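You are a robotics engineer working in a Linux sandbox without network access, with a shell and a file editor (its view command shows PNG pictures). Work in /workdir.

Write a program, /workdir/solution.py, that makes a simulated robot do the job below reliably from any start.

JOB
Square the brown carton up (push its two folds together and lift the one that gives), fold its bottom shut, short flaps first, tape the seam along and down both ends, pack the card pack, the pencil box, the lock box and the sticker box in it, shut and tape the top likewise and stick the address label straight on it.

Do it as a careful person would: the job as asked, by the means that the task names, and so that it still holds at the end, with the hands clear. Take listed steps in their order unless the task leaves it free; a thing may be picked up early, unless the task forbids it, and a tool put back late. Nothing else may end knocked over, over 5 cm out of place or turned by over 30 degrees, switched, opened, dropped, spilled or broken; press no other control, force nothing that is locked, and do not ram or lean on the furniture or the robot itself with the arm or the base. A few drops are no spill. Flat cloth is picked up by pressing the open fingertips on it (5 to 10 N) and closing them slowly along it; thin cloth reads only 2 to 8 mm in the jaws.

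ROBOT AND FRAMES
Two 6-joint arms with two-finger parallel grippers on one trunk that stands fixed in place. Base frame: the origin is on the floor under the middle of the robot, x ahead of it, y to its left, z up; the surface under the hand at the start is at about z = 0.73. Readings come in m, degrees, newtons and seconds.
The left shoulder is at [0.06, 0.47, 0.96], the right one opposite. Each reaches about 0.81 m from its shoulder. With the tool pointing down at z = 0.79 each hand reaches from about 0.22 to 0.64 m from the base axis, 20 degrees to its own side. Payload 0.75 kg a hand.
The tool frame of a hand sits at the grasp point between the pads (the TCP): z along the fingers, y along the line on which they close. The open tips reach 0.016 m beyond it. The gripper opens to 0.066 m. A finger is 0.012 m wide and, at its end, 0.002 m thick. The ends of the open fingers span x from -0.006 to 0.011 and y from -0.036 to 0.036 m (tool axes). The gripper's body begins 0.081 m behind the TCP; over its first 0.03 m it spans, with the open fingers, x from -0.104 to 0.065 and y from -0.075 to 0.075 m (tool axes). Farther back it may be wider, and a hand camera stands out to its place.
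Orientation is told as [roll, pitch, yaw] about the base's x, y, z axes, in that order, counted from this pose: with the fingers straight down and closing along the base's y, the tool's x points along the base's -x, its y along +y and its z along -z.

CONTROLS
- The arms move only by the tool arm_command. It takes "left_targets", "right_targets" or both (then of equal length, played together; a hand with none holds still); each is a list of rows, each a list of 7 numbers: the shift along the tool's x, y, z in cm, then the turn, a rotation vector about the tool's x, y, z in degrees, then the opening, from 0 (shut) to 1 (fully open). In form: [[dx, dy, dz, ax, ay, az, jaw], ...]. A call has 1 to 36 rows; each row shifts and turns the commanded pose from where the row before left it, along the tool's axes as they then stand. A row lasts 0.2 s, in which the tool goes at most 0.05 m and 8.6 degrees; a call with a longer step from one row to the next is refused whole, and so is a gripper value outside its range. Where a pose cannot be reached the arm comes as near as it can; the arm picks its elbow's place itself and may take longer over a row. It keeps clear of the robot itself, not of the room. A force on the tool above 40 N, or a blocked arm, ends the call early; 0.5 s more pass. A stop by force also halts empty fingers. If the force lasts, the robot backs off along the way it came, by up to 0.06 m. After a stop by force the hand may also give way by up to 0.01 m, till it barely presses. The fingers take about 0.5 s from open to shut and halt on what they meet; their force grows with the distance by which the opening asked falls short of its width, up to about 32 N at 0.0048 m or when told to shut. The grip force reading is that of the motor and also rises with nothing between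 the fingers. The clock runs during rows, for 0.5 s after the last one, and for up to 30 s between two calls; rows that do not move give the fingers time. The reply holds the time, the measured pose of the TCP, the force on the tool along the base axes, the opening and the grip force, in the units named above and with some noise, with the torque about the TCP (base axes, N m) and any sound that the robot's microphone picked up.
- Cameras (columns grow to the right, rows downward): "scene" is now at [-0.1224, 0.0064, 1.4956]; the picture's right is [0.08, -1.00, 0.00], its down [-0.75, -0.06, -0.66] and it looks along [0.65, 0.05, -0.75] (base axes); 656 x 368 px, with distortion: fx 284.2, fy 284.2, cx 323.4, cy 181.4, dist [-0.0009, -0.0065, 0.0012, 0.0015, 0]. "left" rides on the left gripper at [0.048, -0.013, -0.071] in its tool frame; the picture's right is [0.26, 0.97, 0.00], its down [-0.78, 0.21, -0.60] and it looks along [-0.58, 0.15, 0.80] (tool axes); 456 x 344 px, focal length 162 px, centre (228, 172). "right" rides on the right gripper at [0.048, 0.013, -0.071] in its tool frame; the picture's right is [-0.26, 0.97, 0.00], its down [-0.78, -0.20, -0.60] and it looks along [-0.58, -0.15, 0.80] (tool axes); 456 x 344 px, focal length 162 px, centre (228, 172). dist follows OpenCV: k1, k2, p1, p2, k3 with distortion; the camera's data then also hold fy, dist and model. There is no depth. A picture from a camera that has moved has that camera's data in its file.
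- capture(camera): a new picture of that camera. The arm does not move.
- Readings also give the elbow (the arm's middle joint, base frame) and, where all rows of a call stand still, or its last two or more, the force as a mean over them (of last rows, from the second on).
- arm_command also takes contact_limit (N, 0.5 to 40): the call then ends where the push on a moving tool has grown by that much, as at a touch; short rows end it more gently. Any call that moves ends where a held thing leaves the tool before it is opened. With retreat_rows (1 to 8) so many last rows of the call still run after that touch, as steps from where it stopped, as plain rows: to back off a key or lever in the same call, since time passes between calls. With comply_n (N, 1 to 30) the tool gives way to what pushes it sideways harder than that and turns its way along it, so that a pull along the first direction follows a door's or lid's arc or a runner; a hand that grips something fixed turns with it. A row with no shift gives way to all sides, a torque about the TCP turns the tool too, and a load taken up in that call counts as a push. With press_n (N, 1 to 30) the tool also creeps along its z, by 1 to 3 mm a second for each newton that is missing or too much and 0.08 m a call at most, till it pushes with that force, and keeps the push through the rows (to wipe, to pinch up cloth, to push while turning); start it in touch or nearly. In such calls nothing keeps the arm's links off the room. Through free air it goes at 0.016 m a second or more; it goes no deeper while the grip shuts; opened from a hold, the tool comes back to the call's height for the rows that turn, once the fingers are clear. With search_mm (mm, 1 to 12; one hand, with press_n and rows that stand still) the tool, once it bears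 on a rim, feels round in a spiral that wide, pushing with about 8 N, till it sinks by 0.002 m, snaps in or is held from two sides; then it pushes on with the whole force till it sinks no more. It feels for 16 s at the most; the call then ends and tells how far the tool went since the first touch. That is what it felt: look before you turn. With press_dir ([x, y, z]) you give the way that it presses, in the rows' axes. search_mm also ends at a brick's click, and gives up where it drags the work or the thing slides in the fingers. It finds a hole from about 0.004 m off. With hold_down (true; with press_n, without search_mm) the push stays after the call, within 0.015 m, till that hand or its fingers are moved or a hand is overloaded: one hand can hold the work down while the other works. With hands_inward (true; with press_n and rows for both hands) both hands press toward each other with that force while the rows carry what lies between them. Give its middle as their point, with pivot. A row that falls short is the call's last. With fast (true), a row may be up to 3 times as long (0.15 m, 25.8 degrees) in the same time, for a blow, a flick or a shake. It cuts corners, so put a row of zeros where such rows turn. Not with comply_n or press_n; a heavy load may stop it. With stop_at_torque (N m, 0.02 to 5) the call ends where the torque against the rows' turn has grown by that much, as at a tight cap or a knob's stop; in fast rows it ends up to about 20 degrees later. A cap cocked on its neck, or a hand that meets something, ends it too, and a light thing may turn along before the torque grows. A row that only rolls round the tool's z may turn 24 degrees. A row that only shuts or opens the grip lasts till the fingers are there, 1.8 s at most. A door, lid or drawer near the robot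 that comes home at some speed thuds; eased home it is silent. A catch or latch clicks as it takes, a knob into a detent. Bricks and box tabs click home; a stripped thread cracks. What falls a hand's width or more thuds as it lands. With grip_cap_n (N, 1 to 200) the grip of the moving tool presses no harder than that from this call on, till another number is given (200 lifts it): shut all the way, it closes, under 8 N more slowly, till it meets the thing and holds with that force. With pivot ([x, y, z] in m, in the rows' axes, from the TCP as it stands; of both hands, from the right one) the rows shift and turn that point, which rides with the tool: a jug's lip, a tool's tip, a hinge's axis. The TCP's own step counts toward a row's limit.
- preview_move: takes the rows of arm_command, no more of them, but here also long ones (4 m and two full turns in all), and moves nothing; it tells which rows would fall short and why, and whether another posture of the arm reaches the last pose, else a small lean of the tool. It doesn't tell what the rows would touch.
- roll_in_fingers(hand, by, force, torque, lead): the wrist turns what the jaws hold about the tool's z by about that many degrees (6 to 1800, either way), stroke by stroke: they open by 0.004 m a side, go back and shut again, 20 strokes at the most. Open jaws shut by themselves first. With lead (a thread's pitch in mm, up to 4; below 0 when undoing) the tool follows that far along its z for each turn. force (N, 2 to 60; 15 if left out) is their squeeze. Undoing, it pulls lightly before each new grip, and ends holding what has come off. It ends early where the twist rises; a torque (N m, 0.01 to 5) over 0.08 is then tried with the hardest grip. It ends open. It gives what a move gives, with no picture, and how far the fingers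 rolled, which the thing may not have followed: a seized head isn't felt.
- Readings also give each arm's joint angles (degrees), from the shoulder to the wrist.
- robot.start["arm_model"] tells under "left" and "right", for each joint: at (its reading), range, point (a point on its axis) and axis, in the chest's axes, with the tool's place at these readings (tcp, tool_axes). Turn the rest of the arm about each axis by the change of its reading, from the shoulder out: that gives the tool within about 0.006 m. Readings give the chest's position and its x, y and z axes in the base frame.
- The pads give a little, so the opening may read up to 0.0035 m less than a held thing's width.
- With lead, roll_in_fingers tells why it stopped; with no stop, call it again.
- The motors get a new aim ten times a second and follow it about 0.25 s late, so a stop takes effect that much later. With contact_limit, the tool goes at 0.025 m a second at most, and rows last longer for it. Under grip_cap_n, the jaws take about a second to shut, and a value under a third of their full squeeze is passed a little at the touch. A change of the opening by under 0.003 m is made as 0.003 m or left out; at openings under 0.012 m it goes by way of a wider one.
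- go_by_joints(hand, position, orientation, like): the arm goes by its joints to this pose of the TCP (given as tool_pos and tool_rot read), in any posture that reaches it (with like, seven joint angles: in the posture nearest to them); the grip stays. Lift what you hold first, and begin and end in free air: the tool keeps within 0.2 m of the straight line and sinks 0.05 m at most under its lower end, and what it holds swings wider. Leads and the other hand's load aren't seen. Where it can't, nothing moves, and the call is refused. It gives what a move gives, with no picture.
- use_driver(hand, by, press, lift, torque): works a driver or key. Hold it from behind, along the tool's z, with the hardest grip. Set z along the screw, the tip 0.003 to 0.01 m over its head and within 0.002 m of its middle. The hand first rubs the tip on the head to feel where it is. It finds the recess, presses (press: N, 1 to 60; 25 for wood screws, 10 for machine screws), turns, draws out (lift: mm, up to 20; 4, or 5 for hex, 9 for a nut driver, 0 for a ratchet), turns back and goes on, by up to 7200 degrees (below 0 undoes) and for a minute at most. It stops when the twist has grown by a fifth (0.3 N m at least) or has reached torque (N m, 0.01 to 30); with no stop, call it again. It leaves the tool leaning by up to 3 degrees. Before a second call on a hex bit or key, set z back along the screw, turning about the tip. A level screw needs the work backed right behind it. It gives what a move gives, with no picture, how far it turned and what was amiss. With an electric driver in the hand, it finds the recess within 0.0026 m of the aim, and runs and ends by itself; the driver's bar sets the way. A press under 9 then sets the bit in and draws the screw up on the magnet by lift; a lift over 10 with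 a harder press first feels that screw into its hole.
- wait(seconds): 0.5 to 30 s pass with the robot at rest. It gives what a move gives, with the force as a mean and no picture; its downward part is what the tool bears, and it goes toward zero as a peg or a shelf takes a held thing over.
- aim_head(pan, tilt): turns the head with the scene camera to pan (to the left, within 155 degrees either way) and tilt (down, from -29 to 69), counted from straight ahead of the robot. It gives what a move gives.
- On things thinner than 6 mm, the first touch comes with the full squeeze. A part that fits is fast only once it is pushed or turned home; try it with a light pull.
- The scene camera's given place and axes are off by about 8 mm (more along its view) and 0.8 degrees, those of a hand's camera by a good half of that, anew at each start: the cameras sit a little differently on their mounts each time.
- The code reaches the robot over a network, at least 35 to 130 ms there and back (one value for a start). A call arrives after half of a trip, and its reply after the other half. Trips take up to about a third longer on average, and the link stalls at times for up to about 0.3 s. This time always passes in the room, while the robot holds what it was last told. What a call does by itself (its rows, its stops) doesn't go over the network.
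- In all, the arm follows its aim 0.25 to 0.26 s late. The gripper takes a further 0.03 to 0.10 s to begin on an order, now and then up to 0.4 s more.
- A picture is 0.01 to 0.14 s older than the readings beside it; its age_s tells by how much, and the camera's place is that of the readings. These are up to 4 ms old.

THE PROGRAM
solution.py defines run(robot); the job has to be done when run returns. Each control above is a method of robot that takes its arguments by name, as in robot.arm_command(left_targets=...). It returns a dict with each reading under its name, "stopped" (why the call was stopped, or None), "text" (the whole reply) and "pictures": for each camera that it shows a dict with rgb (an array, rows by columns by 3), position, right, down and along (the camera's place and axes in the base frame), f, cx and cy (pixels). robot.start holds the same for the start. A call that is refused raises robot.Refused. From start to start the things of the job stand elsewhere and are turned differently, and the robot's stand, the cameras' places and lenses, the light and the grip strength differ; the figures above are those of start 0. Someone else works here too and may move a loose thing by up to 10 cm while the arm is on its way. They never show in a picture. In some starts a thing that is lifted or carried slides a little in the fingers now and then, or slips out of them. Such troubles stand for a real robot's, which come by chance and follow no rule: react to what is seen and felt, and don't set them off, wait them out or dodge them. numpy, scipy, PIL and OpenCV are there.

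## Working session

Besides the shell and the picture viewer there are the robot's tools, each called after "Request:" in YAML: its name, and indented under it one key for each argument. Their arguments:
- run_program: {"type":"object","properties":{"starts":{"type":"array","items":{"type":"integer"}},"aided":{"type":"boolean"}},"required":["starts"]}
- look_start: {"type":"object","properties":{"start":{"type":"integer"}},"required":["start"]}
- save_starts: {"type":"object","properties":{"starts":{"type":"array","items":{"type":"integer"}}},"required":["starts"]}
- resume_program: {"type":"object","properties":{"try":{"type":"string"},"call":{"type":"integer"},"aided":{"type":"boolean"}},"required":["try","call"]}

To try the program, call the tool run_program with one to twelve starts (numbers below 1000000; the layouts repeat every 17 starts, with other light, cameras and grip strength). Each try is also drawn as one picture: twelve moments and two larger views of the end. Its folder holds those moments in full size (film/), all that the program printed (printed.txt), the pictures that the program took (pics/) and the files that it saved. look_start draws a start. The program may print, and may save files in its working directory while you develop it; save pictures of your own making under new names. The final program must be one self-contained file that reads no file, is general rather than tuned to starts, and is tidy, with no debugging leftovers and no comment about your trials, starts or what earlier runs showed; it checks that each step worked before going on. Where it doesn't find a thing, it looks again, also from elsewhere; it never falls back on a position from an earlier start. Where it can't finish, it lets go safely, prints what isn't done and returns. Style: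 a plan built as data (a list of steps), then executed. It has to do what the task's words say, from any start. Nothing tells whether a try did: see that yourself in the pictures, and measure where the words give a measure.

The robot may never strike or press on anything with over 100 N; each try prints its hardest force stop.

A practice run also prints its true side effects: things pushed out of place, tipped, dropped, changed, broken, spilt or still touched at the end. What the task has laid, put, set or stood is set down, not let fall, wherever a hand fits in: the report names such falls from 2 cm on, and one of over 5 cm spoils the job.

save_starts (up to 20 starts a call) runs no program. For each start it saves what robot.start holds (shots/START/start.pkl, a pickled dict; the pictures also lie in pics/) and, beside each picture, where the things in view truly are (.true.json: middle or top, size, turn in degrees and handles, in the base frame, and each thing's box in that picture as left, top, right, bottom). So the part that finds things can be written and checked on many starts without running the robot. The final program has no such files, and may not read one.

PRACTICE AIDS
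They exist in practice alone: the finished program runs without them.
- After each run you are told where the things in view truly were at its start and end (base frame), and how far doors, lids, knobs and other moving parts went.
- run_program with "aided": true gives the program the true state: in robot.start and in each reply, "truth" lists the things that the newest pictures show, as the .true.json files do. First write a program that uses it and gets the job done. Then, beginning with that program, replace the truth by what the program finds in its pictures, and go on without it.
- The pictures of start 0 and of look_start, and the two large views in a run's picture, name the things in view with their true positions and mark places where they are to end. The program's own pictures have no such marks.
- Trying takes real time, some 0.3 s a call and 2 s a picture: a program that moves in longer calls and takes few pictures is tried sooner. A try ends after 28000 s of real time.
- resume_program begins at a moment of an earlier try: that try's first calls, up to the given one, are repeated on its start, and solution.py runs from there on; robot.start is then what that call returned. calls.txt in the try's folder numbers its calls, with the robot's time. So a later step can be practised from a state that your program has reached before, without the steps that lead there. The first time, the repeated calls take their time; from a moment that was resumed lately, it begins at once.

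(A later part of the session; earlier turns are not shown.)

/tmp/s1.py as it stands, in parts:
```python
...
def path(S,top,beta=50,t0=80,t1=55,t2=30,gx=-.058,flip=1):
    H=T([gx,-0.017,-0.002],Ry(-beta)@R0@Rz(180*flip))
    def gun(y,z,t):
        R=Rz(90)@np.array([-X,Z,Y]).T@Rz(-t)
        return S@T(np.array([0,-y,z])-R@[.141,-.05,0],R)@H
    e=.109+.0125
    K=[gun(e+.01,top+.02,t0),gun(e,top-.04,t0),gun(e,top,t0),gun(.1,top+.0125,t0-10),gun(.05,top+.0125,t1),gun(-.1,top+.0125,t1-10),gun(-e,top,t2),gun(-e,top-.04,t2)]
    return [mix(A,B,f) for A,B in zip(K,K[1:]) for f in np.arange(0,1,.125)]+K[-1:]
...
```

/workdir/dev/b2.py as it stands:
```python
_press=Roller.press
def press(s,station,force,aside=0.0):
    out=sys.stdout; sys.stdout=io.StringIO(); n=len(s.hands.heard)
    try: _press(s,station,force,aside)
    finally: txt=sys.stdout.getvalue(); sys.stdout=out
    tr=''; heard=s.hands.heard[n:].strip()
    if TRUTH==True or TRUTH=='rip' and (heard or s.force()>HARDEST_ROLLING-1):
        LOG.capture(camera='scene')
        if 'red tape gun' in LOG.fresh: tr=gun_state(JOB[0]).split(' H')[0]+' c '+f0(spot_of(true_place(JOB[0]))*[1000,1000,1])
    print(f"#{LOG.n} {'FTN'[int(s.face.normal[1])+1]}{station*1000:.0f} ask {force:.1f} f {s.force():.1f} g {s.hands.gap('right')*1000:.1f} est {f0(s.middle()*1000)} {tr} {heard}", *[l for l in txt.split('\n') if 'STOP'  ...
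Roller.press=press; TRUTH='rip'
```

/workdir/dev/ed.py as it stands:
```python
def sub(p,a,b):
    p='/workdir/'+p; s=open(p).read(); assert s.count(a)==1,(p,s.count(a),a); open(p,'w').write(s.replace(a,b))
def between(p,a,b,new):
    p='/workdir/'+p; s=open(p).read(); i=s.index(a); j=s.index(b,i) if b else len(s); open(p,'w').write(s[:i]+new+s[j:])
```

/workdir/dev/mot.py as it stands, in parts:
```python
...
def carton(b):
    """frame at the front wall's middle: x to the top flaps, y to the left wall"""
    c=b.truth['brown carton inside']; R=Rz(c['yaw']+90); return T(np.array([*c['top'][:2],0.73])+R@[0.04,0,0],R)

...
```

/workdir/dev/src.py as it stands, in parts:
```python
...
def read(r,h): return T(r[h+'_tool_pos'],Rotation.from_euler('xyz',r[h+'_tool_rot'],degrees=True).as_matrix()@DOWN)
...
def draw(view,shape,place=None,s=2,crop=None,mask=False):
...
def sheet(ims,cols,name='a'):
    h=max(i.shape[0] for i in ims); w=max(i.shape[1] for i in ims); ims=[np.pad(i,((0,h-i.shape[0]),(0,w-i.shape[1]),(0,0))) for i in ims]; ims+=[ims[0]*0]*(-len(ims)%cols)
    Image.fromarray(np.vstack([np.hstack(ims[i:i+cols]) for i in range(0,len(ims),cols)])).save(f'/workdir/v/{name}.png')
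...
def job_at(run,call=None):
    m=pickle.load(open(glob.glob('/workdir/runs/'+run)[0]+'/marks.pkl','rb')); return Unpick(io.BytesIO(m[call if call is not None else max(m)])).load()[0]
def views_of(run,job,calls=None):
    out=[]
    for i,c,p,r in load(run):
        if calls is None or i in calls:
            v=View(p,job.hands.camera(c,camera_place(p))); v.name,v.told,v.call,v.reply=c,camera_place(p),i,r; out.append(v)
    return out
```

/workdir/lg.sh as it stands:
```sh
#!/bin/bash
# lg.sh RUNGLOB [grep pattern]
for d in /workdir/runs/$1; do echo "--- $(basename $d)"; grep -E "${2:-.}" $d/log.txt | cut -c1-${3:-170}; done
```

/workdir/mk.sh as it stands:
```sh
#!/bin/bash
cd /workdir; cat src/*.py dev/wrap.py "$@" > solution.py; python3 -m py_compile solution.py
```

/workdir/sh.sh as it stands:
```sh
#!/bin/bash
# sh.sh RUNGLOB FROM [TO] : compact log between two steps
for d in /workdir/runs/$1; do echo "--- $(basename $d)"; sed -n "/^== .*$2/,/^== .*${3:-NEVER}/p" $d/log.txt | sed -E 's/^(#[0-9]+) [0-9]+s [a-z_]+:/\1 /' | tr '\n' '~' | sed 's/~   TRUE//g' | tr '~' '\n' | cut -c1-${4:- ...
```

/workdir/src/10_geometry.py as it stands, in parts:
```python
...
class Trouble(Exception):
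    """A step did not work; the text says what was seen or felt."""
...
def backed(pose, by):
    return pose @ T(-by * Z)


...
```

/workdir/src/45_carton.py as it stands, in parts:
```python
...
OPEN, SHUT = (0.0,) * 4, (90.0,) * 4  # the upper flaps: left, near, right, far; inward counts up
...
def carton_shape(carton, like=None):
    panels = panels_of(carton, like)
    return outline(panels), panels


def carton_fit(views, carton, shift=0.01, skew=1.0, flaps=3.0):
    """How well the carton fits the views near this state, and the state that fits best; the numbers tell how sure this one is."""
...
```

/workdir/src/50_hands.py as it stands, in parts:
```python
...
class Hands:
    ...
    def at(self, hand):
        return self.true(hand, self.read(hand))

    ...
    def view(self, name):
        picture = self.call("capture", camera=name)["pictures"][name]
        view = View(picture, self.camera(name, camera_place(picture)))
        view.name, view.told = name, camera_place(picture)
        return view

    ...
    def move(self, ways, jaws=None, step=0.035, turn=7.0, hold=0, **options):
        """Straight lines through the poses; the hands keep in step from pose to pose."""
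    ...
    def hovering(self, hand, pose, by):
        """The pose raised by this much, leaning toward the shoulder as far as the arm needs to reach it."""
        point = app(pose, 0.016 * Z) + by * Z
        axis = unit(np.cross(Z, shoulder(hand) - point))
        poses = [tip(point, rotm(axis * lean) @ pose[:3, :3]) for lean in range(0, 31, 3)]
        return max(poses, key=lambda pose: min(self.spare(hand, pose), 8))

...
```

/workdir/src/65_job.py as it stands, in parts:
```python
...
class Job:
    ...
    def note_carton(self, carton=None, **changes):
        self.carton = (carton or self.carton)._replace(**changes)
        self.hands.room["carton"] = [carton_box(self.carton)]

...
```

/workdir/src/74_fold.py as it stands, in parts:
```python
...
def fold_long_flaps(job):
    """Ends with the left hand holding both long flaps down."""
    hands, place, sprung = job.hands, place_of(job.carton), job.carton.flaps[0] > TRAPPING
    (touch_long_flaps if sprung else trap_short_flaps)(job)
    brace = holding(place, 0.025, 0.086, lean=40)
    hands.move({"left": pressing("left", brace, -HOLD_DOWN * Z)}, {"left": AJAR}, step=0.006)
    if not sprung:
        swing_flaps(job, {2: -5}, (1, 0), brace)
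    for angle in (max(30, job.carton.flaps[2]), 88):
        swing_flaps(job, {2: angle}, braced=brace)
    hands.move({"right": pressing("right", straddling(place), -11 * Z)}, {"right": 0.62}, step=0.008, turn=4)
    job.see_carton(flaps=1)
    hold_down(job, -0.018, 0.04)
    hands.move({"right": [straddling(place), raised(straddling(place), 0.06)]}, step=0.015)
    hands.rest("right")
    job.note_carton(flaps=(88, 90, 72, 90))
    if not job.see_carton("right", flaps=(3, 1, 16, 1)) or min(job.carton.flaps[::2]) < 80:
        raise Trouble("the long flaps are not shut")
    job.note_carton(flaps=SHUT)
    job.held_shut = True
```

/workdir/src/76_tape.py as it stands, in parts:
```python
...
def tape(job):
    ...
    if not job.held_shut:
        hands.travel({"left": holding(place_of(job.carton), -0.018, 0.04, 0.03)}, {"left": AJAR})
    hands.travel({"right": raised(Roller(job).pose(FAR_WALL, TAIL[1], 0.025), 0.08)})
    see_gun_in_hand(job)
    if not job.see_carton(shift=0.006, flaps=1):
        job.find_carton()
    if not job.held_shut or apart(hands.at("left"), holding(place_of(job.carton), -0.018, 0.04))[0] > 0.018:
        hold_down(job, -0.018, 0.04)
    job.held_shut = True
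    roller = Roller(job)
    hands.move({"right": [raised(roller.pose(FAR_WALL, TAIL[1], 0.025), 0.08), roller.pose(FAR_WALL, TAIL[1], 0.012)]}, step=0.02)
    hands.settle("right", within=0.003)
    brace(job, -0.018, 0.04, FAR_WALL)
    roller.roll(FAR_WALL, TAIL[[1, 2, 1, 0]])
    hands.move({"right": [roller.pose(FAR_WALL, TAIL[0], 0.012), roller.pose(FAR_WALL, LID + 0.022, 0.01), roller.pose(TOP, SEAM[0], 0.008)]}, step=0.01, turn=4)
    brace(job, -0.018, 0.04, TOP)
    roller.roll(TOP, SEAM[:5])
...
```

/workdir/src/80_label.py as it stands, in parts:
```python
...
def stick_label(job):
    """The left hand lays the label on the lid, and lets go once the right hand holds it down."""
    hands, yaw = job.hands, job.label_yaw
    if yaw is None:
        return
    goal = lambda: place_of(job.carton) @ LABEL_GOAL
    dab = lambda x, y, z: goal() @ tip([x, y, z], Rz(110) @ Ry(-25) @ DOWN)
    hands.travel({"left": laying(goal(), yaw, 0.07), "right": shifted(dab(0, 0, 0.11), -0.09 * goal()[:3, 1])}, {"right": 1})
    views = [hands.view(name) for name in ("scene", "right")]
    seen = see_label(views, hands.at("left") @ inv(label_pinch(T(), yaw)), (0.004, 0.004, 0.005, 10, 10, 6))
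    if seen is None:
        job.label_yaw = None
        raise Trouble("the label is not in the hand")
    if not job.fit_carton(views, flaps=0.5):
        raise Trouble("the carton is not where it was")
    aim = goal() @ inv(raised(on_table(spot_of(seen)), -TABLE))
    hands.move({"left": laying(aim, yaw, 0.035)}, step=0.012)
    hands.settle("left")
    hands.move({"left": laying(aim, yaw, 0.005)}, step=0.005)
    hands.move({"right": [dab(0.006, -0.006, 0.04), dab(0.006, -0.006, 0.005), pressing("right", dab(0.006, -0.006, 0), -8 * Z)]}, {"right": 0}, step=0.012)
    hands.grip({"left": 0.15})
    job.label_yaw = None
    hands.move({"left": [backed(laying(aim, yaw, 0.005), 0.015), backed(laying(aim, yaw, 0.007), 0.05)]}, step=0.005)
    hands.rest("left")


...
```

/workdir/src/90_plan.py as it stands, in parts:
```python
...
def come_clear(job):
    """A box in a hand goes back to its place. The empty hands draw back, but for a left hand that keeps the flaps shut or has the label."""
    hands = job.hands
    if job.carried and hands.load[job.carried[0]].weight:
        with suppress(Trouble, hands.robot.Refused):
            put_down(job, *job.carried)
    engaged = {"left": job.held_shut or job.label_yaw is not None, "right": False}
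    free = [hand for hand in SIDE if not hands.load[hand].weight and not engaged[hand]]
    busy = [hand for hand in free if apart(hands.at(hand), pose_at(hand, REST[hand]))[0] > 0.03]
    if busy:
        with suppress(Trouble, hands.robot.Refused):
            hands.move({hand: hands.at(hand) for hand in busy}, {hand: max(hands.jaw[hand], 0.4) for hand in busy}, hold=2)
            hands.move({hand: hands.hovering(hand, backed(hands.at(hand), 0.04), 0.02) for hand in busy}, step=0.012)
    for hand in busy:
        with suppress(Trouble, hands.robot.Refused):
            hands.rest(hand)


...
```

```bash
cd /workdir && ./sh.sh 111_start44 'fold the bottom.s short' NEVER 190 | head -75
```

```text
--- 111_start44
== 84 [6] fold the bottom's short flaps
#85 travel l 363,7,1019 e -2,-0,0 F -7,11,-4 g 65.8 | r 378,-214,1020 e -1,2,1 F -5,-3,-2 g 66.0 | 
#86 move l 365,3,964 e -0,1,0 F -1,1,2 g 65.8 | r 380,-212,964 e 1,0,-0 F 1,1,3 g 66.0 | 
#87 grip l 364,3,959 e -1,1,-5 F 2,-3,4 g 3.1 | r 380,-212,962 e 1,-0,-2 F 0,-1,4 g 3.7 | 
#88 move l 284,-30,962 e -4,1,-2 F -5,11,-2 g 2.9 | r 455,-172,964 e 3,-3,-0 F -7,-6,-3 g 3.3 | 
#89 swing_flaps l 314,-53,959 e -9,-1,-0 F -0,-5,2 g 31.5 | r 427,-148,961 e 12,-11,1 F 3,-2,3 g 31.7 | 
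#90 swing_flaps l 328,-66,905 e -0,-2,9 F 1,-2,5 g 37.0 | r 410,-137,904 e 1,0,2 F 2,1,5 g 37.2 |   BBF=-4 FBF=-2 LBF=106 LW=87 RBF=109 at 364,-100,851 yaw 50
   OWN at 370,-100,50 skew 0 flaps -1,102,0,102
== 91 [7] fold the bottom's long flaps
#92 move l 320,-56,886 e 2,0,2 F 3,-5,-1 g 0.0 | r 409,-84,1005 e -0,1,-2 F 5,5,1 g 37.4 | 
#93 grip r 410,-85,1005 e 1,1,-2 F -1,-1,-0 g 66.0 | 
#94 move r 391,-73,883 e 2,3,3 F 2,1,4 g 66.0 | 
#95 move l 282,-26,986 e -1,1,-3 F 2,-6,-1 g 0.0 | 
#96 travel l 335,33,1014 e -1,1,2 F 1,-0,1 g 45.8 | 
#97 move l 348,21,963 e -1,1,1 F -0,-1,2 g 45.8 | 
#98 grip l 347,20,963 e -1,0,1 F 0,-2,4 g 2.4 | 
#99 swing_flaps l 318,-14,948 e -2,-0,1 F -2,6,0 g 2.6 | 
#100 grip r 388,-74,878 e -1,2,-2 F -1,-2,3 g 18.9 | 
#101 move r 395,-138,1025 e 0,1,-4 F -0,1,-3 g 19.6 | 
#102 travel r 377,-205,1022 e 1,0,-3 F 6,4,2 g 46.6 | 
#103 move r 376,-205,938 e 0,-0,-1 F -0,0,3 g 46.6 | 
#104 grip r 376,-206,936 e -0,-0,-3 F 3,0,5 g 2.2 | 
#105 swing_flaps r 369,-215,933 e 4,2,8 F 4,5,6 g 2.4 | 
#106 swing_flaps l 313,-21,939 e 2,-6,21 F 1,3,11 g 2.4 | r 369,-215,933 e 4,2,8 F 4,4,6 g 2.4 | 
#107 swing_flaps l 320,-20,938 e 13,5,9 F 6,-2,8 g 39.6 | r 369,-216,933 e 3,-1,6 F -0,-2,5 g 2.4 | 
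#108 swing_flaps l 321,-21,924 e 9,0,18 F 2,3,15 g 38.7 | r 368,-217,933 e 3,-0,7 F 0,1,8 g 2.4 | 
#109 move l 323,-17,913 e 5,-11,33 F 2,-3,22 g 5.1 | 
#110 swing_flaps r 332,-166,970 e 1,-1,-2 F -4,-5,-2 g 18.7 | l 323,-16,914 e 8,-8,33 F 3,0,24 g 5.3 | 
#111 swing_flaps r 357,-140,966 e 2,-4,0 F -0,-4,7 g 29.7 | l 325,-15,914 e 16,-4,32 F 0,6,22 g 5.5 | 
#112 swing_flaps r 374,-118,921 e 6,3,10 F 2,-0,13 g 34.5 | l 327,-14,914 e 9,-8,33 F -2,3,24 g 5.1 | 
#113 move r 382,-109,914 e 7,3,16 F -2,-5,15 g 40.7 | 
#115 move l 334,-72,915 e 1,3,1 F -2,2,3 g 7.0 | 
#116 move l 334,-71,912 e 9,-7,43 F -3,2,25 g 3.7 | 
#117 move r 380,-108,972 e 0,-0,-5 F 0,-1,-2 g 40.7 | 
#118 travel r 348,-361,994 e 1,-0,0 F 5,2,2 g 40.7 | 
Trouble in the step 'fold the bottom's long flaps': the long flaps are not shut at trouble BBF=90 BTF=2 FBF=87 FTF=3 LBF=90 LW=87 at 368,-97,851 yaw 52
#122 move l 332,-73,924 e -2,-2,12 F 2,-2,5 g 25.7 | 
#123 move l 347,-40,953 e -2,-0,-3 F 6,-7,-1 g 26.4 | 
#124 travel l 348,361,996 e 1,0,2 F 5,-1,2 g 26.6 |  recovered BBF=53 BW=92 FBF=52 LBF=89 RBF=89 RW=88 at 372,-76,894 yaw 48
   OWN at 373,-79,46 skew -3 flaps 79,90,53,90 0.122 False
== 128 [6] fold the bottom's short flaps  BBF=53 BW=92 FBF=52 LBF=89 RBF=89 RW=88 at 372,-76,894 yaw 48
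   OWN at 373,-79,46 skew -3 flaps 79,90,53,90
== 129 [7] fold the bottom's long flaps
#130 travel l 320,-1,987 e -1,3,1 F 1,0,3 g 39.6 | 
#131 travel r 363,-104,1005 e -2,0,-1 F -3,-4,-2 g 34.5 | 
#132 move l 319,-5,940 e -2,-2,4 F 0,-1,6 g 39.4 | r 363,-101,956 e -2,3,-1 F 0,-0,2 g 34.5 | 
#133 swing_flaps l 319,-4,924 e 0,-7,17 F 1,-4,13 g 38.5 | 
#134 move l 324,4,914 e -1,-14,32 F -2,-1,22 g 4.6 | 
#135 swing_flaps r 364,-102,948 e -2,3,0 F 0,1,3 g 34.5 | l 324,4,914 e 5,-10,31 F 1,0,22 g 4.8 | 
#136 swing_flaps r 371,-94,921 e 2,7,10 F 0,-0,14 g 34.1 | l 328,7,913 e 3,-10,31 F -3,4,25 g 4.6 | 
#137 move r 380,-85,915 e 2,7,18 F -2,-3,15 g 40.9 | 
#139 move l 340,-44,915 e 3,4,1 F -1,2,3 g 6.8 | 
#140 move l 341,-43,912 e 12,-6,40 F 1,-3,24 g 3.3 | 
#141 move r 381,-86,971 e 0,1,-6 F -0,1,-2 g 41.1 | 
#142 travel r 347,-358,994 e 0,3,0 F 4,2,1 g 41.1 | 
Trouble in the step 'fold the bottom's long flaps': the long flaps are not shut at trouble BBF=90 BTF=4 FBF=87 LBF=90 LW=88 RBF=90 at 371,-72,851 yaw 47
#146 move l 339,-45,925 e -2,-2,12 F -3,2,5 g 25.3 | 
#147 move l 356,-12,952 e -2,-0,-4 F 6,-6,-1 g 26.2 | 
#148 travel l 348,362,991 e 1,1,-3 F 4,-2,2 g 26.4 |  recovered BBF=53 FBF=53 LBF=89 LW=88 RBF=89 at 376,-52,851 yaw 41
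   OWN at 376,-55,40 skew -3 flaps 53,85,53,85 0.122 False
== 152 [6] fold the bottom's short flaps  BBF=53 FBF=53 LBF=89 LW=88 RBF=89 at 376,-52,851 yaw 41
   OWN at 376,-55,40 skew -3 flaps 53,85,53,85
== 153 [7] fold the bottom's long flaps
#154 travel l 336,31,1002 e -2,2,-2 F -6,6,-3 g 40.3 | 
#155 travel r 366,-79,1004 e -1,0,-2 F -4,-6,-1 g 34.1 | 
#156 move l 339,30,954 e 1,0,-1 F 1,-1,2 g 40.3 | r 366,-79,955 e -1,1,-1 F 1,1,2 g 34.1 | 
#157 swing_flaps l 335,28,925 e 4,-4,16 F 2,-2,14 g 39.2 | 
#158 move l 338,33,914 e -2,-12,30 F -3,1,24 g 5.9 | 
#159 swing_flaps r 366,-78,947 e -2,3,1 F -0,0,3 g 34.1 | l 338,34,914 e 5,-7,30 F -3,5,23 g 6.2 | 
#160 swing_flaps r 374,-71,921 e 3,6,11 F 0,1,13 g 33.7 | l 342,37,914 e 3,-8,30 F -3,6,24 g 6.2 | 
#161 move r 383,-63,914 e 3,6,19 F -3,-4,17 g 40.7 | 
#163 move l 346,-22,917 e 5,1,3 F 2,1,4 g 8.1 | 
#164 move l 347,-20,914 e 13,-8,39 F 5,-6,24 g 4.8 | 
#165 move r 384,-64,972 e 0,1,-5 F -0,0,-2 g 40.7 | 
```

```bash
cd /workdir && grep -B3 "long flaps are not shut" runs/111_start46/log.txt | cut -c1-170; cat > dev/t16.py <<'E'
import sys; sys.path.insert(0,'/workdir/dev')
from src import *
ims=[]
for run in sorted(glob.glob('/workdir/runs/111_*')):
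  run=os.path.basename(run); lines=open(f'/workdir/runs/{run}/log.txt').read().split('\n'); L=None
  marks=[(int(l.split()[1]),l) for l in lines if l.startswith('==')]
  for (c,l),(c2,_) in zip(marks,marks[1:]):
    if 'long flaps' in l and 'fold' in l:
        job=job_at(run,c); V=views_of(run,job,range(c,c2+1))
        k=[i for i,v in enumerate(V) if v.name=='right']
        if not k: continue
        V=V[k[0]-1:k[0]+1]; out=[]
        for fl in ((88,90,72,90),(88,90,88,90),(88,90,53,90)):
            s,ct=carton_fit(V,job.carton._replace(flaps=fl),flaps=(3,1,16 if fl[2]==72 else 4,1)); out.append(f"{s:.2f} {ct.flaps[0]:.0f},{ct.flaps[2]:.0f}")
            if fl[2]==72 and ct.flaps[2]<80 and len(ims)<4: ims+=[draw(V[0],carton_shape(ct),s=3,crop=(220,130,400,300)),draw(V[1],carton_shape(ct),s=1.4)]
        tr=[round(t['turned_to']) for t in V[0].reply['truth'] if 'turned_to' in t and ('front' in t['name'] or 'back' in t['name']) and 'flap' in t['name'] and t['turned_to']>20] if 0 else ''
        print(run,c,*out,sep=' | ')
sheet(ims,2)
E
python3 dev/t16.py
```

```text
#116 260s hold_down:move l 339,-68,916 e 17,-4,45 F 1,1,25 g 4.8 | 
#117 262s fold_long_flaps:move r 381,-90,972 e 1,1,-5 F 0,0,-3 g 41.4 | 
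#118 264s fold_long_flaps:travel r 348,-360,995 e 1,1,1 F 4,2,1 g 41.4 | 
Trouble in the step 'fold the bottom's long flaps': the long flaps are not shut
111_start34 | 93 | 0.70 87,86 | 0.71 87,86 | 0.69 89,54
111_start36 | 102 | 0.72 86,85 | 0.75 86,85 | 0.69 88,53
111_start36 | 366 | 0.83 89,84 | 0.82 86,84 | 0.78 88,55
111_start37 | 86 | 0.70 87,85 | 0.70 87,85 | 0.68 88,51
111_start39 | 90 | 0.75 89,85 | 0.77 86,85 | 0.71 89,56
111_start40 | 117 | 0.75 86,85 | 0.76 86,85 | 0.69 88,55
111_start41 | 121 | 0.63 89,84 | 0.65 85,84 | 0.62 89,52
111_start41 | 378 | 0.79 90,83 | 0.79 85,83 | 0.74 89,54
111_start42 | 105 | 0.66 87,86 | 0.67 87,86 | 0.63 89,54
111_start42 | 359 | 0.72 89,84 | 0.68 86,85 | 0.70 88,53
111_start43 | 103 | 0.65 88,58 | 0.69 87,86 | 0.66 88,52
111_start44 | 91 | 0.66 87,86 | 0.67 87,86 | 0.63 87,57
111_start44 | 129 | 0.71 87,86 | 0.72 87,86 | 0.67 88,54
111_start45 | 90 | 0.68 87,86 | 0.69 87,86 | 0.65 88,57
111_start45 | 327 | 0.72 87,85 | 0.72 87,85 | 0.68 89,53
111_start46 | 91 | 0.68 87,61 | 0.70 87,86 | 0.67 87,54
111_start46 | 129 | 0.70 87,61 | 0.74 86,86 | 0.70 85,54
111_start46 | 374 | 0.76 86,85 | 0.75 87,85 | 0.67 87,56
```

View /workdir/v/a.png

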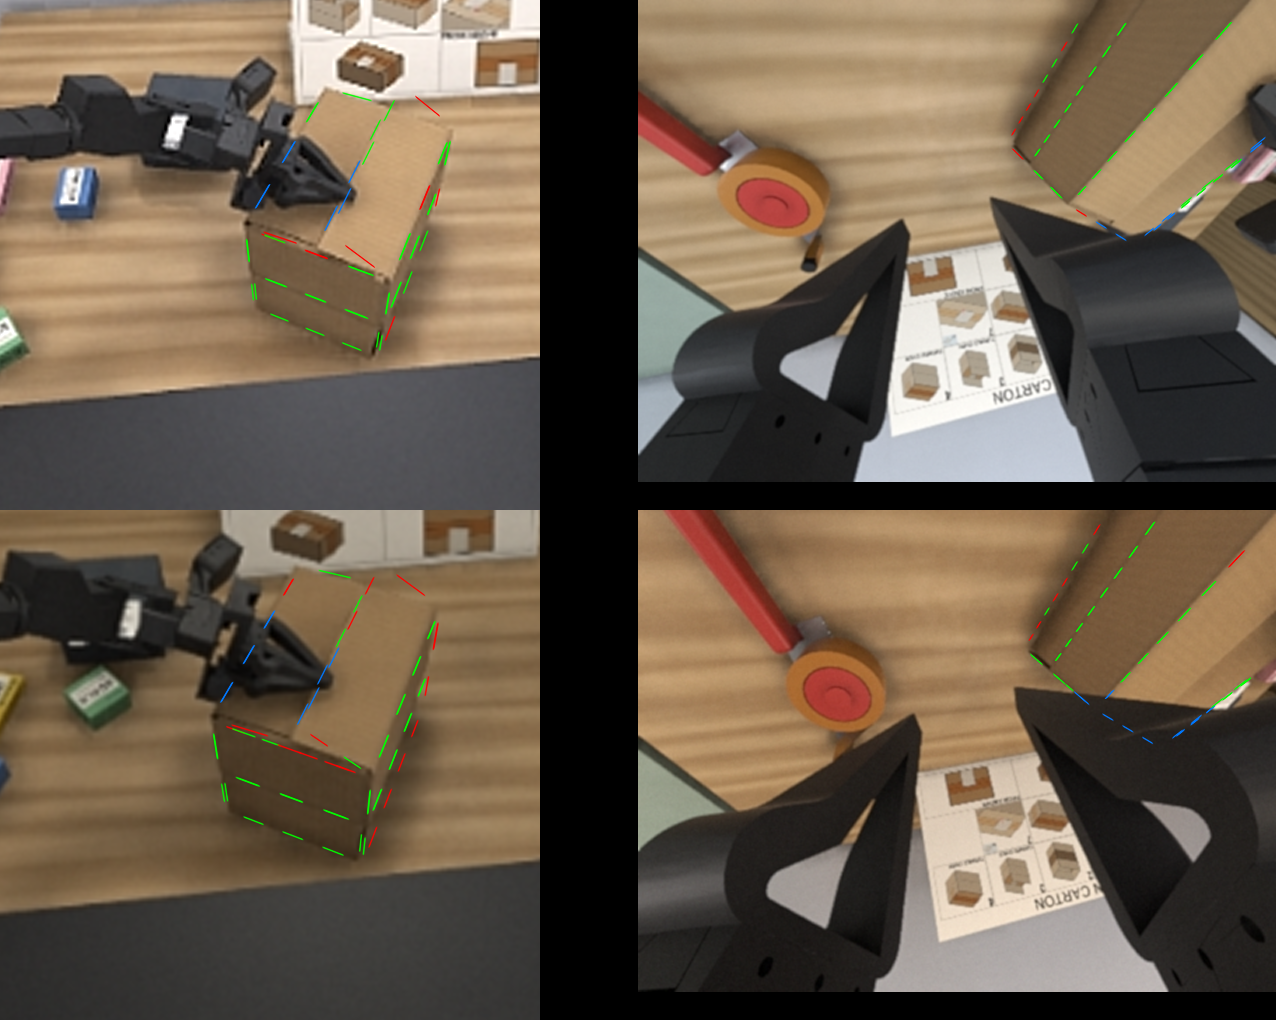

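```bash
cd /workdir && python3 - <<'E'
exec(open('/workdir/dev/ed.py').read())
between('src/74_fold.py','''    job.note_carton(flaps=(88, 90, 72, 90))''','''    job.held_shut = True''','''    views = [hands.view(name) for name in ("scene", "right")]
    (shut, carton), (sprung, _) = (carton_fit(views, job.carton._replace(flaps=(88, 90, angle, 90)), flaps=(3, 1, 4, 1)) for angle in (88, 53))
    if shut < max(0.4, sprung - 0.03):
        raise Trouble("the long flaps are not shut")
    job.note_carton(carton, flaps=SHUT)
''')
sub('src/90_plan.py','''            hands.move({hand: hands.hovering(hand, backed(hands.at(hand), 0.04), 0.02) for hand in busy}, step=0.012)
''','''            steep = {hand: abs(hands.at(hand)[2, 2]) for hand in busy}
            hands.move({hand: hands.hovering(hand, backed(hands.at(hand), 0.04 * steep[hand]), 0.07 - 0.05 * steep[hand]) for hand in busy}, step=0.012)
''')
E
cat src/76_tape.py; ./sh.sh 111_start43 'take the tape' 'NEVER' 150 | head -66
```

```text
# ---------------------------------------------------------------- taping

GUN_WEIGHT, GUN_MIDDLE = 4.0, np.array([0.03, -0.01, 0])
ROLLING_FORCE, HARDEST_ROLLING, END_WALL = 5.8, 8.5, HALF_LONG + BOARD
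Face = namedtuple("Face", "normal level along raises")  # raises: the handle's angle at places along the face
FAR_WALL = Face(-Y, END_WALL, Z, ((0, 0.04), (81, 77)))
TOP = Face(Z, LID, Y, ((-0.1, 0.03, 0.1), (56, 52, 40)))
NEAR_WALL = Face(Y, END_WALL, Z, ((-0.01, 0.04), (36, 31)))
SEAM, TAIL = np.linspace(-0.099, 0.099, 12), LID - np.array([0.013, 0.035, 0.056])


def hold_gun(job, hold):
    job.gun_hold = hold
    job.hands.load["right"] = Load(GUN_WEIGHT, app(inv(hold), GUN_MIDDLE), app(inv(hold), GUN_POINTS))


def lying_grip(hands, spot):
    """The grip on the lying gun that keeps the wrist farthest from its stops."""
    grips = {roll: raised(on_table(spot), GUN_HEIGHT) @ gun_grip(roll) for roll in (0, 3, -3, 6, -6)}
    spare = lambda grip: min(8, *(hands.spare("right", raised(grip, up)) for up in (0, 0.04, 0.08)))
    return grips[max(grips, key=lambda roll: spare(grips[roll]) - 0.3 * abs(roll))]


def take_gun(job):
    hands = job.hands
    if hands.load["right"].weight:
        return
    for _ in range(4):
        spot = job.spots["gun"] if "gun" in job.spots else job.look_for("gun", "right")
        hands.travel({"right": raised(lying_grip(hands, spot), 0.075)}, {"right": 1})
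        if np.linalg.norm((job.look_for("gun", "right") - spot)[:2]) > 0.015:
            continue
        grip = lying_grip(hands, job.spots["gun"])
        hands.move({"right": raised(grip, 0.045)}, step=0.02)
        hands.settle("right")
        hands.move({"right": grip}, step=0.012)
        hands.grip({"right": 0})
        if abs(hands.gap("right") - HANDLE[1][1]) < 0.003:
            hold_gun(job, GUN_HANGING)
            job.gun_home = job.spots["gun"] if job.gun_home is None else job.gun_home
            with suppress(Slipped):
                hands.move({"right": raised(grip, 0.08)}, step=0.012)
                return job.note("gun", None)
        hands.grip({"right": 1})
        hands.move({"right": raised(grip, 0.075)}, step=0.02)
    raise Trouble("the tape gun would not be gripped")


def put_gun_back(job):
    hands = job.hands
    take_gun(job)
    grip = lying_grip(hands, job.gun_home)
    hands.travel({"right": raised(grip, 0.1)})
    hands.settle("right", within=0.003)
    hands.move({"right": raised(grip, 0.012)}, step=0.012)
    hands.load["right"] = NO_LOAD
    hands.move({"right": pressing("right", grip, -2 * Z)}, step=0.005)
    hands.grip({"right": 1})
    hands.move({"right": raised(grip, 0.075)}, step=0.02)
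    job.note("gun", job.gun_home)
    job.look_for("gun", "right")


def see_gun_in_hand(job):
    hands = job.hands
    views = [hands.view(name) for name in ("right", "scene")]
    hold = lambda values: nudged(job.gun_hold, values)
    fit = Fit(views, lambda values: roll_shape(hands.at("right") @ inv(hold(values))), np.zeros(6), [0.005, 0.001, 0.005, 1, 8, 1])
    if fit.score < 0.35:
        raise Trouble("the tape gun does not sit in the hand as it should")
    hold_gun(job, hold(fit.values))


class Roller:
    """Rolls the gun over the carton with a steady force, which the wrist's moment tells."""

    def __init__(self, job):
        self.hands, self.place, self.seat = job.hands, place_of(job.carton), job.gun_hold
        self.gap, self.face, self.steer = job.hands.gap("right"), FAR_WALL, np.zeros(3)

    def moment(self):
        arm = self.hands.at("right")[:3, :3] @ self.hands.load["right"].middle
        return (self.hands.moment("right") - np.cross(arm, -GUN_WEIGHT * Z)) @ self.place[:3, 0]

    def hold(self):
        """Under load the handle turns between the fingers, and prises them apart."""
        turn = np.interp(self.hands.gap("right") - self.gap, (0, 0.0012, 0.0035, 0.006), (0, 7, 13.5, 19))
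        return T(self.seat[:3, 3], rotm(Ry(-24) @ Z * turn * (1 if self.face is NEAR_WALL else -1)) @ self.seat[:3, :3])

    def middle(self):
        return app(inv(self.place) @ self.hands.at("right") @ inv(self.hold()), ROLLER)

    def force(self):
        return self.moment() / np.cross(self.middle() - app(inv(self.place), self.hands.at("right")[:3, 3]), self.face.normal)[0]

    def off(self):
        return self.middle() @ self.face.normal - self.face.level - ROLLER_RADIUS

    def pose(self, face, station, off, more=0.0):
        """The hand's pose with the roller this far off a face and the handle raised so much more than usual."""
        x, y, z = (face.level + ROLLER_RADIUS + off) * face.normal + station * face.along + self.steer
        return gun_at(self.place, y, z, np.interp(station, *face.raises) + more, x) @ self.hold()

    def press(self, station, force, aside=0.0):
        face = self.face
        push, roller = -force * self.place[:3, :3] @ face.normal, app(inv(self.hold()), ROLLER)
        pose = self.pose(face, station, np.clip(self.off(), -0.014, 0.02))
        self.hands.move({"right": pressing("right", pose, push, roller)}, step=0.008, turn=4)
        miss = (station * face.along + aside * X - self.middle()) * (1 - np.abs(face.normal))
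        self.steer = np.clip(self.steer + 0.4 * miss, -0.01, 0.01)

    def roll(self, face, stations, aside=0.0):
        """Presses on at each station until tape is heard to come off the roll; tells where it was."""
        self.face, self.steer, asked, laid = face, self.steer * X, 4.0, []
        for station in stations:
            since = len(self.hands.heard)
            for _ in range(8):
                self.press(station, asked, aside)
                felt, ripped = self.force(), "rip" in self.hands.heard[since:]
                asked = np.clip(asked + np.clip(0.6 * ((ROLLING_FORCE if ripped else HARDEST_ROLLING) - felt), -2, 1), 3, 11)
                if self.off() < -0.016:
                    raise Trouble("the carton has given way under the roller")
                if ripped or felt > HARDEST_ROLLING - 1:
                    break
            laid.append(ripped)
        self.steer = self.steer * X
        return laid


def brace(job, x, y, face):
    """The left hand holds the carton down, and against the roller's push on this face."""
    place = place_of(job.carton)
    job.hands.move({"left": pressing("left", holding(place, x, y), 2.5 * place[:3, :3] @ face.normal - 16 * Z)}, step=0.01)


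def tape(job):
    hands = job.hands
    if not job.held_shut:
        hands.travel({"left": holding(place_of(job.carton), -0.018, 0.04, 0.03)}, {"left": AJAR})
    hands.travel({"right": raised(Roller(job).pose(FAR_WALL, TAIL[1], 0.025), 0.08)})
    see_gun_in_hand(job)
    if not job.see_carton(shift=0.006, flaps=1):
        job.find_carton()
    if not job.held_shut or apart(hands.at("left"), holding(place_of(job.carton), -0.018, 0.04))[0] > 0.018:
        hold_down(job, -0.018, 0.04)
    job.held_shut = True
    roller = Roller(job)
    hands.move({"right": [raised(roller.pose(FAR_WALL, TAIL[1], 0.025), 0.08), roller.pose(FAR_WALL, TAIL[1], 0.012)]}, step=0.02)
    hands.settle("right", within=0.003)
    brace(job, -0.018, 0.04, FAR_WALL)
    roller.roll(FAR_WALL, TAIL[[1, 2, 1, 0]])
    hands.move({"right": [roller.pose(FAR_WALL, TAIL[0], 0.012), roller.pose(FAR_WALL, LID + 0.022, 0.01), roller.pose(TOP, SEAM[0], 0.008)]}, step=0.01, turn=4)
    brace(job, -0.018, 0.04, TOP)
    roller.roll(TOP, SEAM[:5])
    hold_down(job, 0.052, 0.06)
    roller.roll(TOP, SEAM[5:])
    hands.move({"right": [roller.pose(TOP, END_WALL, 0.005), roller.pose(NEAR_WALL, LID + 0.016, 0.008), roller.pose(NEAR_WALL, TAIL[0], 0.01)]}, step=0.01, turn=4)
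    hold_down(job, 0.0, 0.04)
    brace(job, 0.0, 0.04, NEAR_WALL)
    roller.roll(NEAR_WALL, TAIL)
    hands.move({"right": [roller.pose(NEAR_WALL, TAIL[1], 0.025, 10), roller.pose(NEAR_WALL, LID + 0.08, 0.03, 25)]}, step=0.012)
    job.held_shut, job.taped, job.maybe = False, True, []
    hands.move({"left": holding(place_of(job.carton), 0.01, 0.04, 0.06)})
    hands.rest("left")


def bare_spots(views, place, face, stations):
    """How many places along a face are seen, and in no picture redder or glossier than the card beside them."""
    middles = face.level * face.normal + np.outer(stations, face.along)
    points = app(place, middles[:, None] + np.outer((-0.046, -0.012, 0.012, 0.046), X))
    seen, taped = np.zeros((2, len(stations)), bool)
    for view in views:
        if unit(app(inv(place), view.place[:3, 3]) - middles.mean(0)) @ face.normal > 0.25:
            pixels = view.pixels(points)
            free = view.sample(view.free, pixels) > 0.9
            shown = free[:, 1:3].all(1) & free[:, ::3].any(1)
            tones, beside = view.sample(view.tones, pixels), free[:, ::3, None] + 1e-6
            lighter, redder, _ = (tones[:, 1:3].mean(1) - (tones[:, ::3] * beside).sum(1) / beside.sum(1)).T
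            seen, taped = seen | shown, taped | shown & (redder + lighter.clip(0) > 0.1)
            print("   red", view.name, face.normal, np.where(shown, redder + lighter.clip(0), np.nan).round(2)) if shown.any() else 0
    return int((seen & ~taped).sum())


def check_tape(job):
    hands, place = job.hands, place_of(job.carton)
    hands.look_at("right", app(place, [0, -END_WALL, TAIL[1]]), -place[:3, 1])
    views = [hands.view(name) for name in ("scene", *SIDE)]
    if not job.fit_carton(views, flaps=0.5):
        raise Trouble("the carton is not where it was")
    tail = LID - np.array([0.012, 0.03, 0.048])
    bare = [bare_spots(views, place_of(job.carton), *strip) for strip in ((FAR_WALL, tail), (TOP, 0.96 * SEAM), (NEAR_WALL, tail))]
    hands.rest("right")
    if any(bare):
        raise Trouble(f"the strip has bare places (far end, seam, near end: {bare})")


--- 111_start43
== 133 [8] take the tape gun
#134 travel r 362,-612,830 e -1,-2,-2 F 2,-1,1 g 66.0 | 
#137 move r 365,-611,801 e -2,-1,-1 F 1,-1,2 g 66.0 | 
#138 settle r 367,-609,800 e 0,1,-2 F 2,-2,-2 g 66.0 | 
#139 move r 368,-609,754 e 1,0,-3 F -1,1,3 g 66.0 | 
#140 grip r 369,-611,754 e 2,-1,-3 F -2,2,2 g 21.8 | 
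#141 move r 368,-609,834 e 1,1,-3 F -0,0,-8 g 21.8 |   BBF=90 BTF=2 FBF=87 FTF=4 LBF=90 LW=87 |roller -319,-386,-64 t 24 gz -11,55 H -50,-19,-7 -1,-52
   OWN at 364,-107,61 skew -1 flaps 90,90,90,90
== 142 [9] tape the bottom
#143 travel r 491,-176,1136 e -2,1,1 F -7,-4,-8 g 21.8 | 
#147 move r 484,-164,1062 e 0,-1,-1 F 8,4,-2 g 21.8 | 
#148 move l 336,-85,913 e 15,-9,48 F 3,-4,25 g 2.4 | 
#149 F14 ask 4.0 f 1.6 g 21.8 est 3,-121,10  
#150 F14 ask 5.0 f 3.2 g 22.2 est 0,-119,12  rip
#151 F-7 ask 6.0 f 3.7 g 23.3 est 1,-125,-3  
#152 F-7 ask 7.0 f 7.4 g 24.2 est 0,-128,-5  
#153 F-7 ask 7.7 f 7.7 g 25.5 est 1,-132,-6  
#154 F14 ask 8.1 f 7.6 g 27.7 est 1,-137,11  
#155 F36 ask 8.7 f 8.4 g 30.4 est 1,-128,32  
#156 move r 384,-111,1117 e 2,-1,14 F 4,4,5 g 21.8 | snap, rip
#157 move l 335,-84,914 e 20,-4,43 F 4,-4,19 g 3.7 | 
#158 T-99 ask 4.0 f 4.2 g 21.8 est -3,-94,65  rip
#159 T-81 ask 5.0 f 8.5 g 22.0 est -8,-94,62  
#160 T-63 ask 4.9 f 6.5 g 22.7 est -3,-73,66  
#161 T-63 ask 5.9 f 10.9 g 22.7 est 3,-56,66  
#162 T-45 ask 4.5 f 4.8 g 22.7 est 3,-38,67  
#163 T-45 ask 5.5 f 8.1 g 22.7 est 3,-38,66  
#164 T-27 ask 5.7 f 8.7 g 22.7 est -2,-28,66  
#165 move l 341,-18,914 e 0,1,0 F 0,-1,4 g 8.1 | 
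#166 move l 341,-17,911 e 10,-8,35 F 1,-2,20 g 3.5 | 
#167 T-9 ask 4.0 f 5.9 g 22.9 est -2,-14,68  
#168 T-9 ask 5.0 f 9.5 g 22.9 est -2,-10,68  
#169 T9 ask 4.4 f 7.0 g 22.9 est -1,10,68  
#170 T9 ask 5.3 f 9.7 g 22.9 est 0,12,67  
#171 T27 ask 4.5 f 7.1 g 22.9 est 0,27,67  
#172 T27 ask 5.4 f 9.7 g 22.9 est 0,27,67  
#173 T45 ask 4.7 f 6.4 g 23.1 est -1,43,68  snap
#174 T45 ask 5.7 f 10.0 g 23.3 est -1,46,67  
#175 T63 ask 4.8 f 7.3 g 23.3 est 1,64,66  
#176 T63 ask 5.5 f 8.9 g 23.3 est 1,64,66  
#177 T81 ask 5.3 f 7.9 g 23.3 est -1,81,66  
#178 T99 ask 5.6 f 8.8 g 23.5 est -1,97,66  
#179 move r 120,39,1018 e -3,-1,0 F -0,1,-1 g 22.0 | 
#180 move l 331,-76,925 e -1,-2,11 F -6,7,10 g 6.6 | 
#181 move l 332,-74,913 e 8,-11,43 F -2,-0,24 g 2.9 | 
#182 move l 332,-73,912 e 16,-10,50 F 2,-2,28 g 1.3 | 
#183 N36 ask 4.0 f 2.5 g 22.0 est 0,133,38  rip
#184 N14 ask 5.0 f 1.2 g 23.3 est 4,138,-2  
#185 N14 ask 6.0 f 6.1 g 24.0 est 1,138,15  
#186 N14 ask 7.0 f 7.0 g 24.6 est 3,139,17  
#187 N14 ask 7.9 f 7.8 g 25.5 est 2,142,15  
#188 N-7 ask 8.3 f 5.5 g 26.4 est -1,144,-4  
#189 N-7 ask 9.3 f 8.9 g 27.5 est 1,146,-8  
#190 move r 160,13,1157 e -2,1,-4 F -0,-0,-8 g 23.5 | snap
#191 move l 339,-66,968 e 1,-1,-5 F 0,-2,-3 g 8.4 | 
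#192 travel l 349,358,993 e 3,-2,-1 F 5,-2,0 g 8.4 |   FBF=78 LW=88 |roller -19,112,141 t 45 gz 4,1 H -69,-20,-12 -4,-48,9 M 0.32
   OWN at 364,-107,61 skew -1 flaps 90,90,90,90
== 193 [10] put the gun back
#195 travel r 366,-612,856 e -0,-2,-1 F 3,-3,-6 g 22.0 | 
#196 move r 363,-612,769 e -3,-2,-0 F -4,1,1 g 22.0 | 
#197 move r 363,-612,753 e -3,-3,-2 F -3,2,3 g 22.0 | 
#198 grip r 363,-613,753 e -2,-4,-2 F -2,1,2 g 65.8 | 
#199 move r 364,-613,830 e -3,-3,-2 F -1,0,-5 g 65.8 |   BBF=78 LBF=89 LW=88
   OWN at 364,-107,61 skew -1 flaps 90,90,90,90
== 202 [11] check the bottom's strip
```

```bash
cd /workdir && cat rs.sh; grep -n "def gun_state" -A16 dev/wrap.py; ./rs.sh "111_start43:142" "$(cat dev/b2.py)
TRUTH=True; once('tape'); STOP='put'"; ./lg.sh '111_*' ' F-?[0-9]+ ask' 60 | awk '{ if ($1=="---") printf "\n%s ", $2; else printf "%s:%s/%s%s ", $2,$6,$8,($11==""?"":"*")}' | cut -c1-330
```

```text
#!/bin/bash
# rs.sh "RUN:CALL RUN:CALL ..." [python lines] : build solution.py with the jobs of those step marks; prints the calls to resume from
cd /workdir; echo "$2" > /tmp/opt.py; ./mk.sh /tmp/opt.py
python3 - <<PY
import pickle,base64,glob,io,sys
import solution as S
out=[]
for e in "$1".split():
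    run,n=e.split(':'); n=int(n); d=glob.glob('runs/'+run)[0]; M=pickle.load(open(d+'/marks.pkl','rb'))
    job=S.Unpick(io.BytesIO(M[n])).load()[0]; first=min(M)
    L=[i for i in pickle.load(open(d+'/log.pkl','rb')) if i[0] not in('joints','start')]
    t=[r['t'] for _,_,r in L[:n-first] if 't' in r]; t=t[-1] if t else job.hands.reading['t']
    print(d,n,'t',t); out.append((t,base64.b64encode(M[n]).decode(),[list(r['pictures']['scene']['position']) for _,_,r in L if 'scene' in r['pictures']][-1]))
open('solution.py','a').write('\nINIT=%r\n'%out)
PY
57:def gun_state(job):
58-    G = true_gun(job); H = inv(G) @ job.hands.at('right'); L = inv(true_place(job)) @ G
59-    return f"|roller {f0(app(L, ROLLER) * 1000)} t {np.degrees(np.arctan2(-L[2, 0], -L[1, 0])):.0f} gz {f0(np.degrees(L[1:3, 2]))} H {f0(H[:3, 3] * 1000)} {f0(rotv(H[:3, :3] @ Rz(180) @ DOWN))} M {job.hands.moment('right') @ place_of(job.carton)[:3, 0]:.2f}"
60-def state(tag=''):
61-    o = []
62-    for n, t in LOG.fresh.items():
63-        if 'now' in t:
64-            if 'flap' in n and abs(t['now']) < 1.5 or ('back wall' in n or 'right wall' in n) and 'brown carton left wall' in LOG.fresh: continue
65-            o.append(''.join(w[0] for w in n.split()[2:]).upper() + f"={t['now']:.0f}")
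66-    g = lambda n: np.array(LOG.fresh['brown carton ' + n]['centre'])
67-    for a, b, turn in (('left wall', 'right wall', -90), ('left top flap', 'right top flap', -90), ('left bottom flap', 'right bottom flap', -90)):
68-        if all('brown carton ' + n in LOG.fresh for n in (a, b)):
69-            d = g(a) - g(b); o.append(f"at {f0((g(a)+g(b))*500)} yaw {wrap(np.degrees(np.arctan2(d[1],d[0]))+turn-45,180)+45:.0f}"); break
70-    if JOB[0] and JOB[0].hands.load['right'].weight > 2 and 'red tape gun' in LOG.fresh: o.append(gun_state(JOB[0]))
71-    print('   TRUE', tag, ' '.join(sorted(o)))
72-PROBE = set(); STOP = None; INIT = None
73-def probe(tag=''):
runs/111_start43 142 t 301.1

111_start34 F14:3.7/22.0 F14:5.5/22.0* F-7:5.0/22.0* F14:4.7/22.0* F36:5.6/22.4* 
111_start35 
111_start36 F14:1.7/21.7 F14:2.9/22.0 F14:5.2/22.3* F-7:4.9/22.9 F-7:7.2/23.2 F-7:8.8/23.6 F14:6.8/23.9* F36:6.6/23.9* F14:3.1/22.0 F14:3.8/22.0* F-7:4.7/22.6* F14:6.1/23.9* F36:6.6/24.5* 
111_start37 F14:3.5/21.7 F14:4.3/21.9* F-7:4.6/22.6* F14:6.8/23.4* F36:5.8/23.6* 
111_start39 F14:3.4/21.8 F14:4.0/21.8* F-7:5.0/22.1* F14:5.4/22.6* F36:5.9/23.0* 
111_start40 F14:3.3/22.0* F-7:4.5/22.0* F14:5.2/22.0* F36:5.2/22.4* 
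111_start41 F14:2.2/21.9 F14:3.9/22.1* F-7:4.2/23.0* F14:7.9/23.7* F36:5.9/23.7* F14:3.0/21.9 F14:3.4/22.1* F-7:4.1/22.8* F14:6.7/23.7* F36:6.2/24.2* 
111_start42 F14:4.4/21.8 F14:4.3/21.8* F-7:5.6/22.4* F14:5.6/22.8* F36:6.1/23.1* F14:3.7/21.8* F-7:4.4/21.8* F14:5.3/22.1* F36:5.4/22.1* 
111_start43 F14:1.6/21.8 F14:3.2/22.2* F-7:3.7/23.3 F-7:7.4/24.2 F-7:7.7/25.5 F14:7.6/27.7 F36:8.4/30.4 F14:3.0/22.0 F14:4.4/22.4* F-7:4.8/23.3 F-7:7.0/24.2 F-7:8.8/25.3 F14:8.2/26.8 F36:7.4/27.7 F36:9.7/29.5 F14:2.1/21.8 F14:3.5/22.0* F-7:4.4/23.3 F-7:7.0/24.4 F-7:8.4/25.5 F14:7.4/27.5 F14:9.3/29.7 F36:7.9/30.6 
111_start44 
111_start45 F14:4.0/22.0 F14:5.4/22.1* F-7:5.3/22.3* F14:5.8/22.9* F36:6.6/22.9* F14:3.4/22.0 F14:5.2/22.0* F-7:5.4/22.1* F14:5.5/22.3* F36:5.4/22.7* 
111_start46 F14:3.1/21.6 F14:3.4/21.9* F-7:4.6/22.2* F14:5.1/22.8 F14:8.5/23.1 F36:7.1/23.4* F14:3.0/21.9 F14:3.7/21.9* F-7:5.3/22.2* F14:6.1/22.5* F36:6.0/22.8* 
```

Request:
resume_program:
  try: "111_start43"
  call: 142
  aided: true

```text
start 43: the program ran to its end; ended at 369 s after 81 calls; force stops 0; side effects: parcel gun is still touched; parcel back bottom is still touched; picture: runs/112_start43/film.png
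truly, at the start (base frame, m): card pack middle [0.446, 0.098, 0.742], turned 72.0 degrees; brown carton inside top [0.373, -0.123, 0.808], turned -111.0 degrees; pencil box middle [0.336, 0.124, 0.739], turned 105.0 degrees; lock box middle [0.49, 0.228, 0.746], turned 178.0 degrees; sticker box middle [0.289, 0.297, 0.744], turned -57.0 degrees; address label middle [0.526, 0.091, 0.806], turned -101.0 degrees; brown carton left bottom flap middle [0.346, -0.081, 0.738], turned to 0.0 degrees (shut 90.0, open 0.0); brown carton front bottom flap middle [0.332, -0.107, 0.732], turned to 0.0 degrees (shut 90.0, open 0.0); brown carton left wall middle [0.421, -0.109, 0.738], turned to 2.0 degrees (shut 90.0, open 0.0); brown carton back bottom flap middle [0.279, -0.247, 0.741], turned to 0.0 degrees (shut 90.0, open 0.0); brown carton back wall middle [0.357, -0.277, 0.741], turned to 178.0 degrees (shut 90.0, open 0.0); brown carton left top flap middle [0.496, -0.137, 0.738], turned to 0.0 degrees (shut 90.0, open 0.0); brown carton front top flap middle [0.489, -0.167, 0.732], turned to 0.0 degrees (shut 90.0, open 0.0); brown carton back top flap middle [0.436, -0.307, 0.741], turned to 0.0 degrees (shut 90.0, open 0.0); label feeder middle [0.578, 0.081, 0.767], turned -101.0 degrees; carton leaflet middle [0.726, -0.28, 0.863], turned -91.0 degrees
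truly, at the end (base frame, m): brown carton middle [0.324, -0.17, 0.851], turned -30.0 degrees; card pack middle [0.519, 0.348, 0.742], turned -1.0 degrees; pencil box middle [0.384, 0.349, 0.739], turned 0.0 degrees; lock box middle [0.49, 0.228, 0.746], turned 178.0 degrees; sticker box middle [0.289, 0.297, 0.744], turned -57.0 degrees; address label middle [0.526, 0.091, 0.806], turned -101.0 degrees; brown carton left bottom flap middle [0.305, -0.071, 0.893], turned to 90.0 degrees (shut 90.0, open 0.0); brown carton back bottom flap middle [0.388, -0.073, 0.897], turned to 90.3 degrees (shut 90.0, open 0.0); brown carton front bottom flap middle [0.343, -0.137, 0.897], turned to 89.8 degrees (shut 90.0, open 0.0); brown carton left wall middle [0.273, -0.051, 0.851], turned to 87.6 degrees (shut 90.0, open 0.0); red tape gun middle [0.208, -0.026, 1.007], turned -37.0 degrees; brown carton back wall middle [0.407, -0.04, 0.851], turned to 92.4 degrees (shut 90.0, open 0.0); brown carton left top flap middle [0.273, -0.051, 0.771], turned to -0.6 degrees (shut 90.0, open 0.0); brown carton back top flap middle [0.406, -0.042, 0.768], turned to 2.7 degrees (shut 90.0, open 0.0); brown carton front top flap middle [0.324, -0.17, 0.768], turned to 0.3 degrees (shut 90.0, open 0.0); label feeder middle [0.578, 0.081, 0.767], turned -101.0 degrees
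truly, parts that move: brown carton left bottom flap turns from 90 (shut) to 0 (open) degrees: 0 at the start, -2.7 to 111.5 on the way, 90 at the end; brown carton front bottom flap turns from 90 (shut) to 0 (open) degrees: 0 at the start, -11.7 to 90.3 on the way, 89.8 at the end; brown carton left wall turns from 90 (shut) to 0 (open) degrees: 2 at the start, 2 to 135 on the way, 87.6 at the end; brown carton back bottom flap turns from 90 (shut) to 0 (open) degrees: 0 at the start, -9.5 to 90.3 on the way, 90.3 at the end; brown carton back wall turns from 90 (shut) to 0 (open) degrees: 178 at the start, 45 to 178 on the way, 92.4 at the end; brown carton left top flap turns from 90 (shut) to 0 (open) degrees: 0 at the start, -0.6 to 0 on the way, -0.6 at the end; brown carton front top flap turns from 90 (shut) to 0 (open) degrees: 0 at the start, 0 to 9.1 on the way, 0.3 at the end; brown carton back top flap turns from 90 (shut) to 0 (open) degrees: 0 at the start, -3.5 to 3.6 on the way, 2.7 at the end
```

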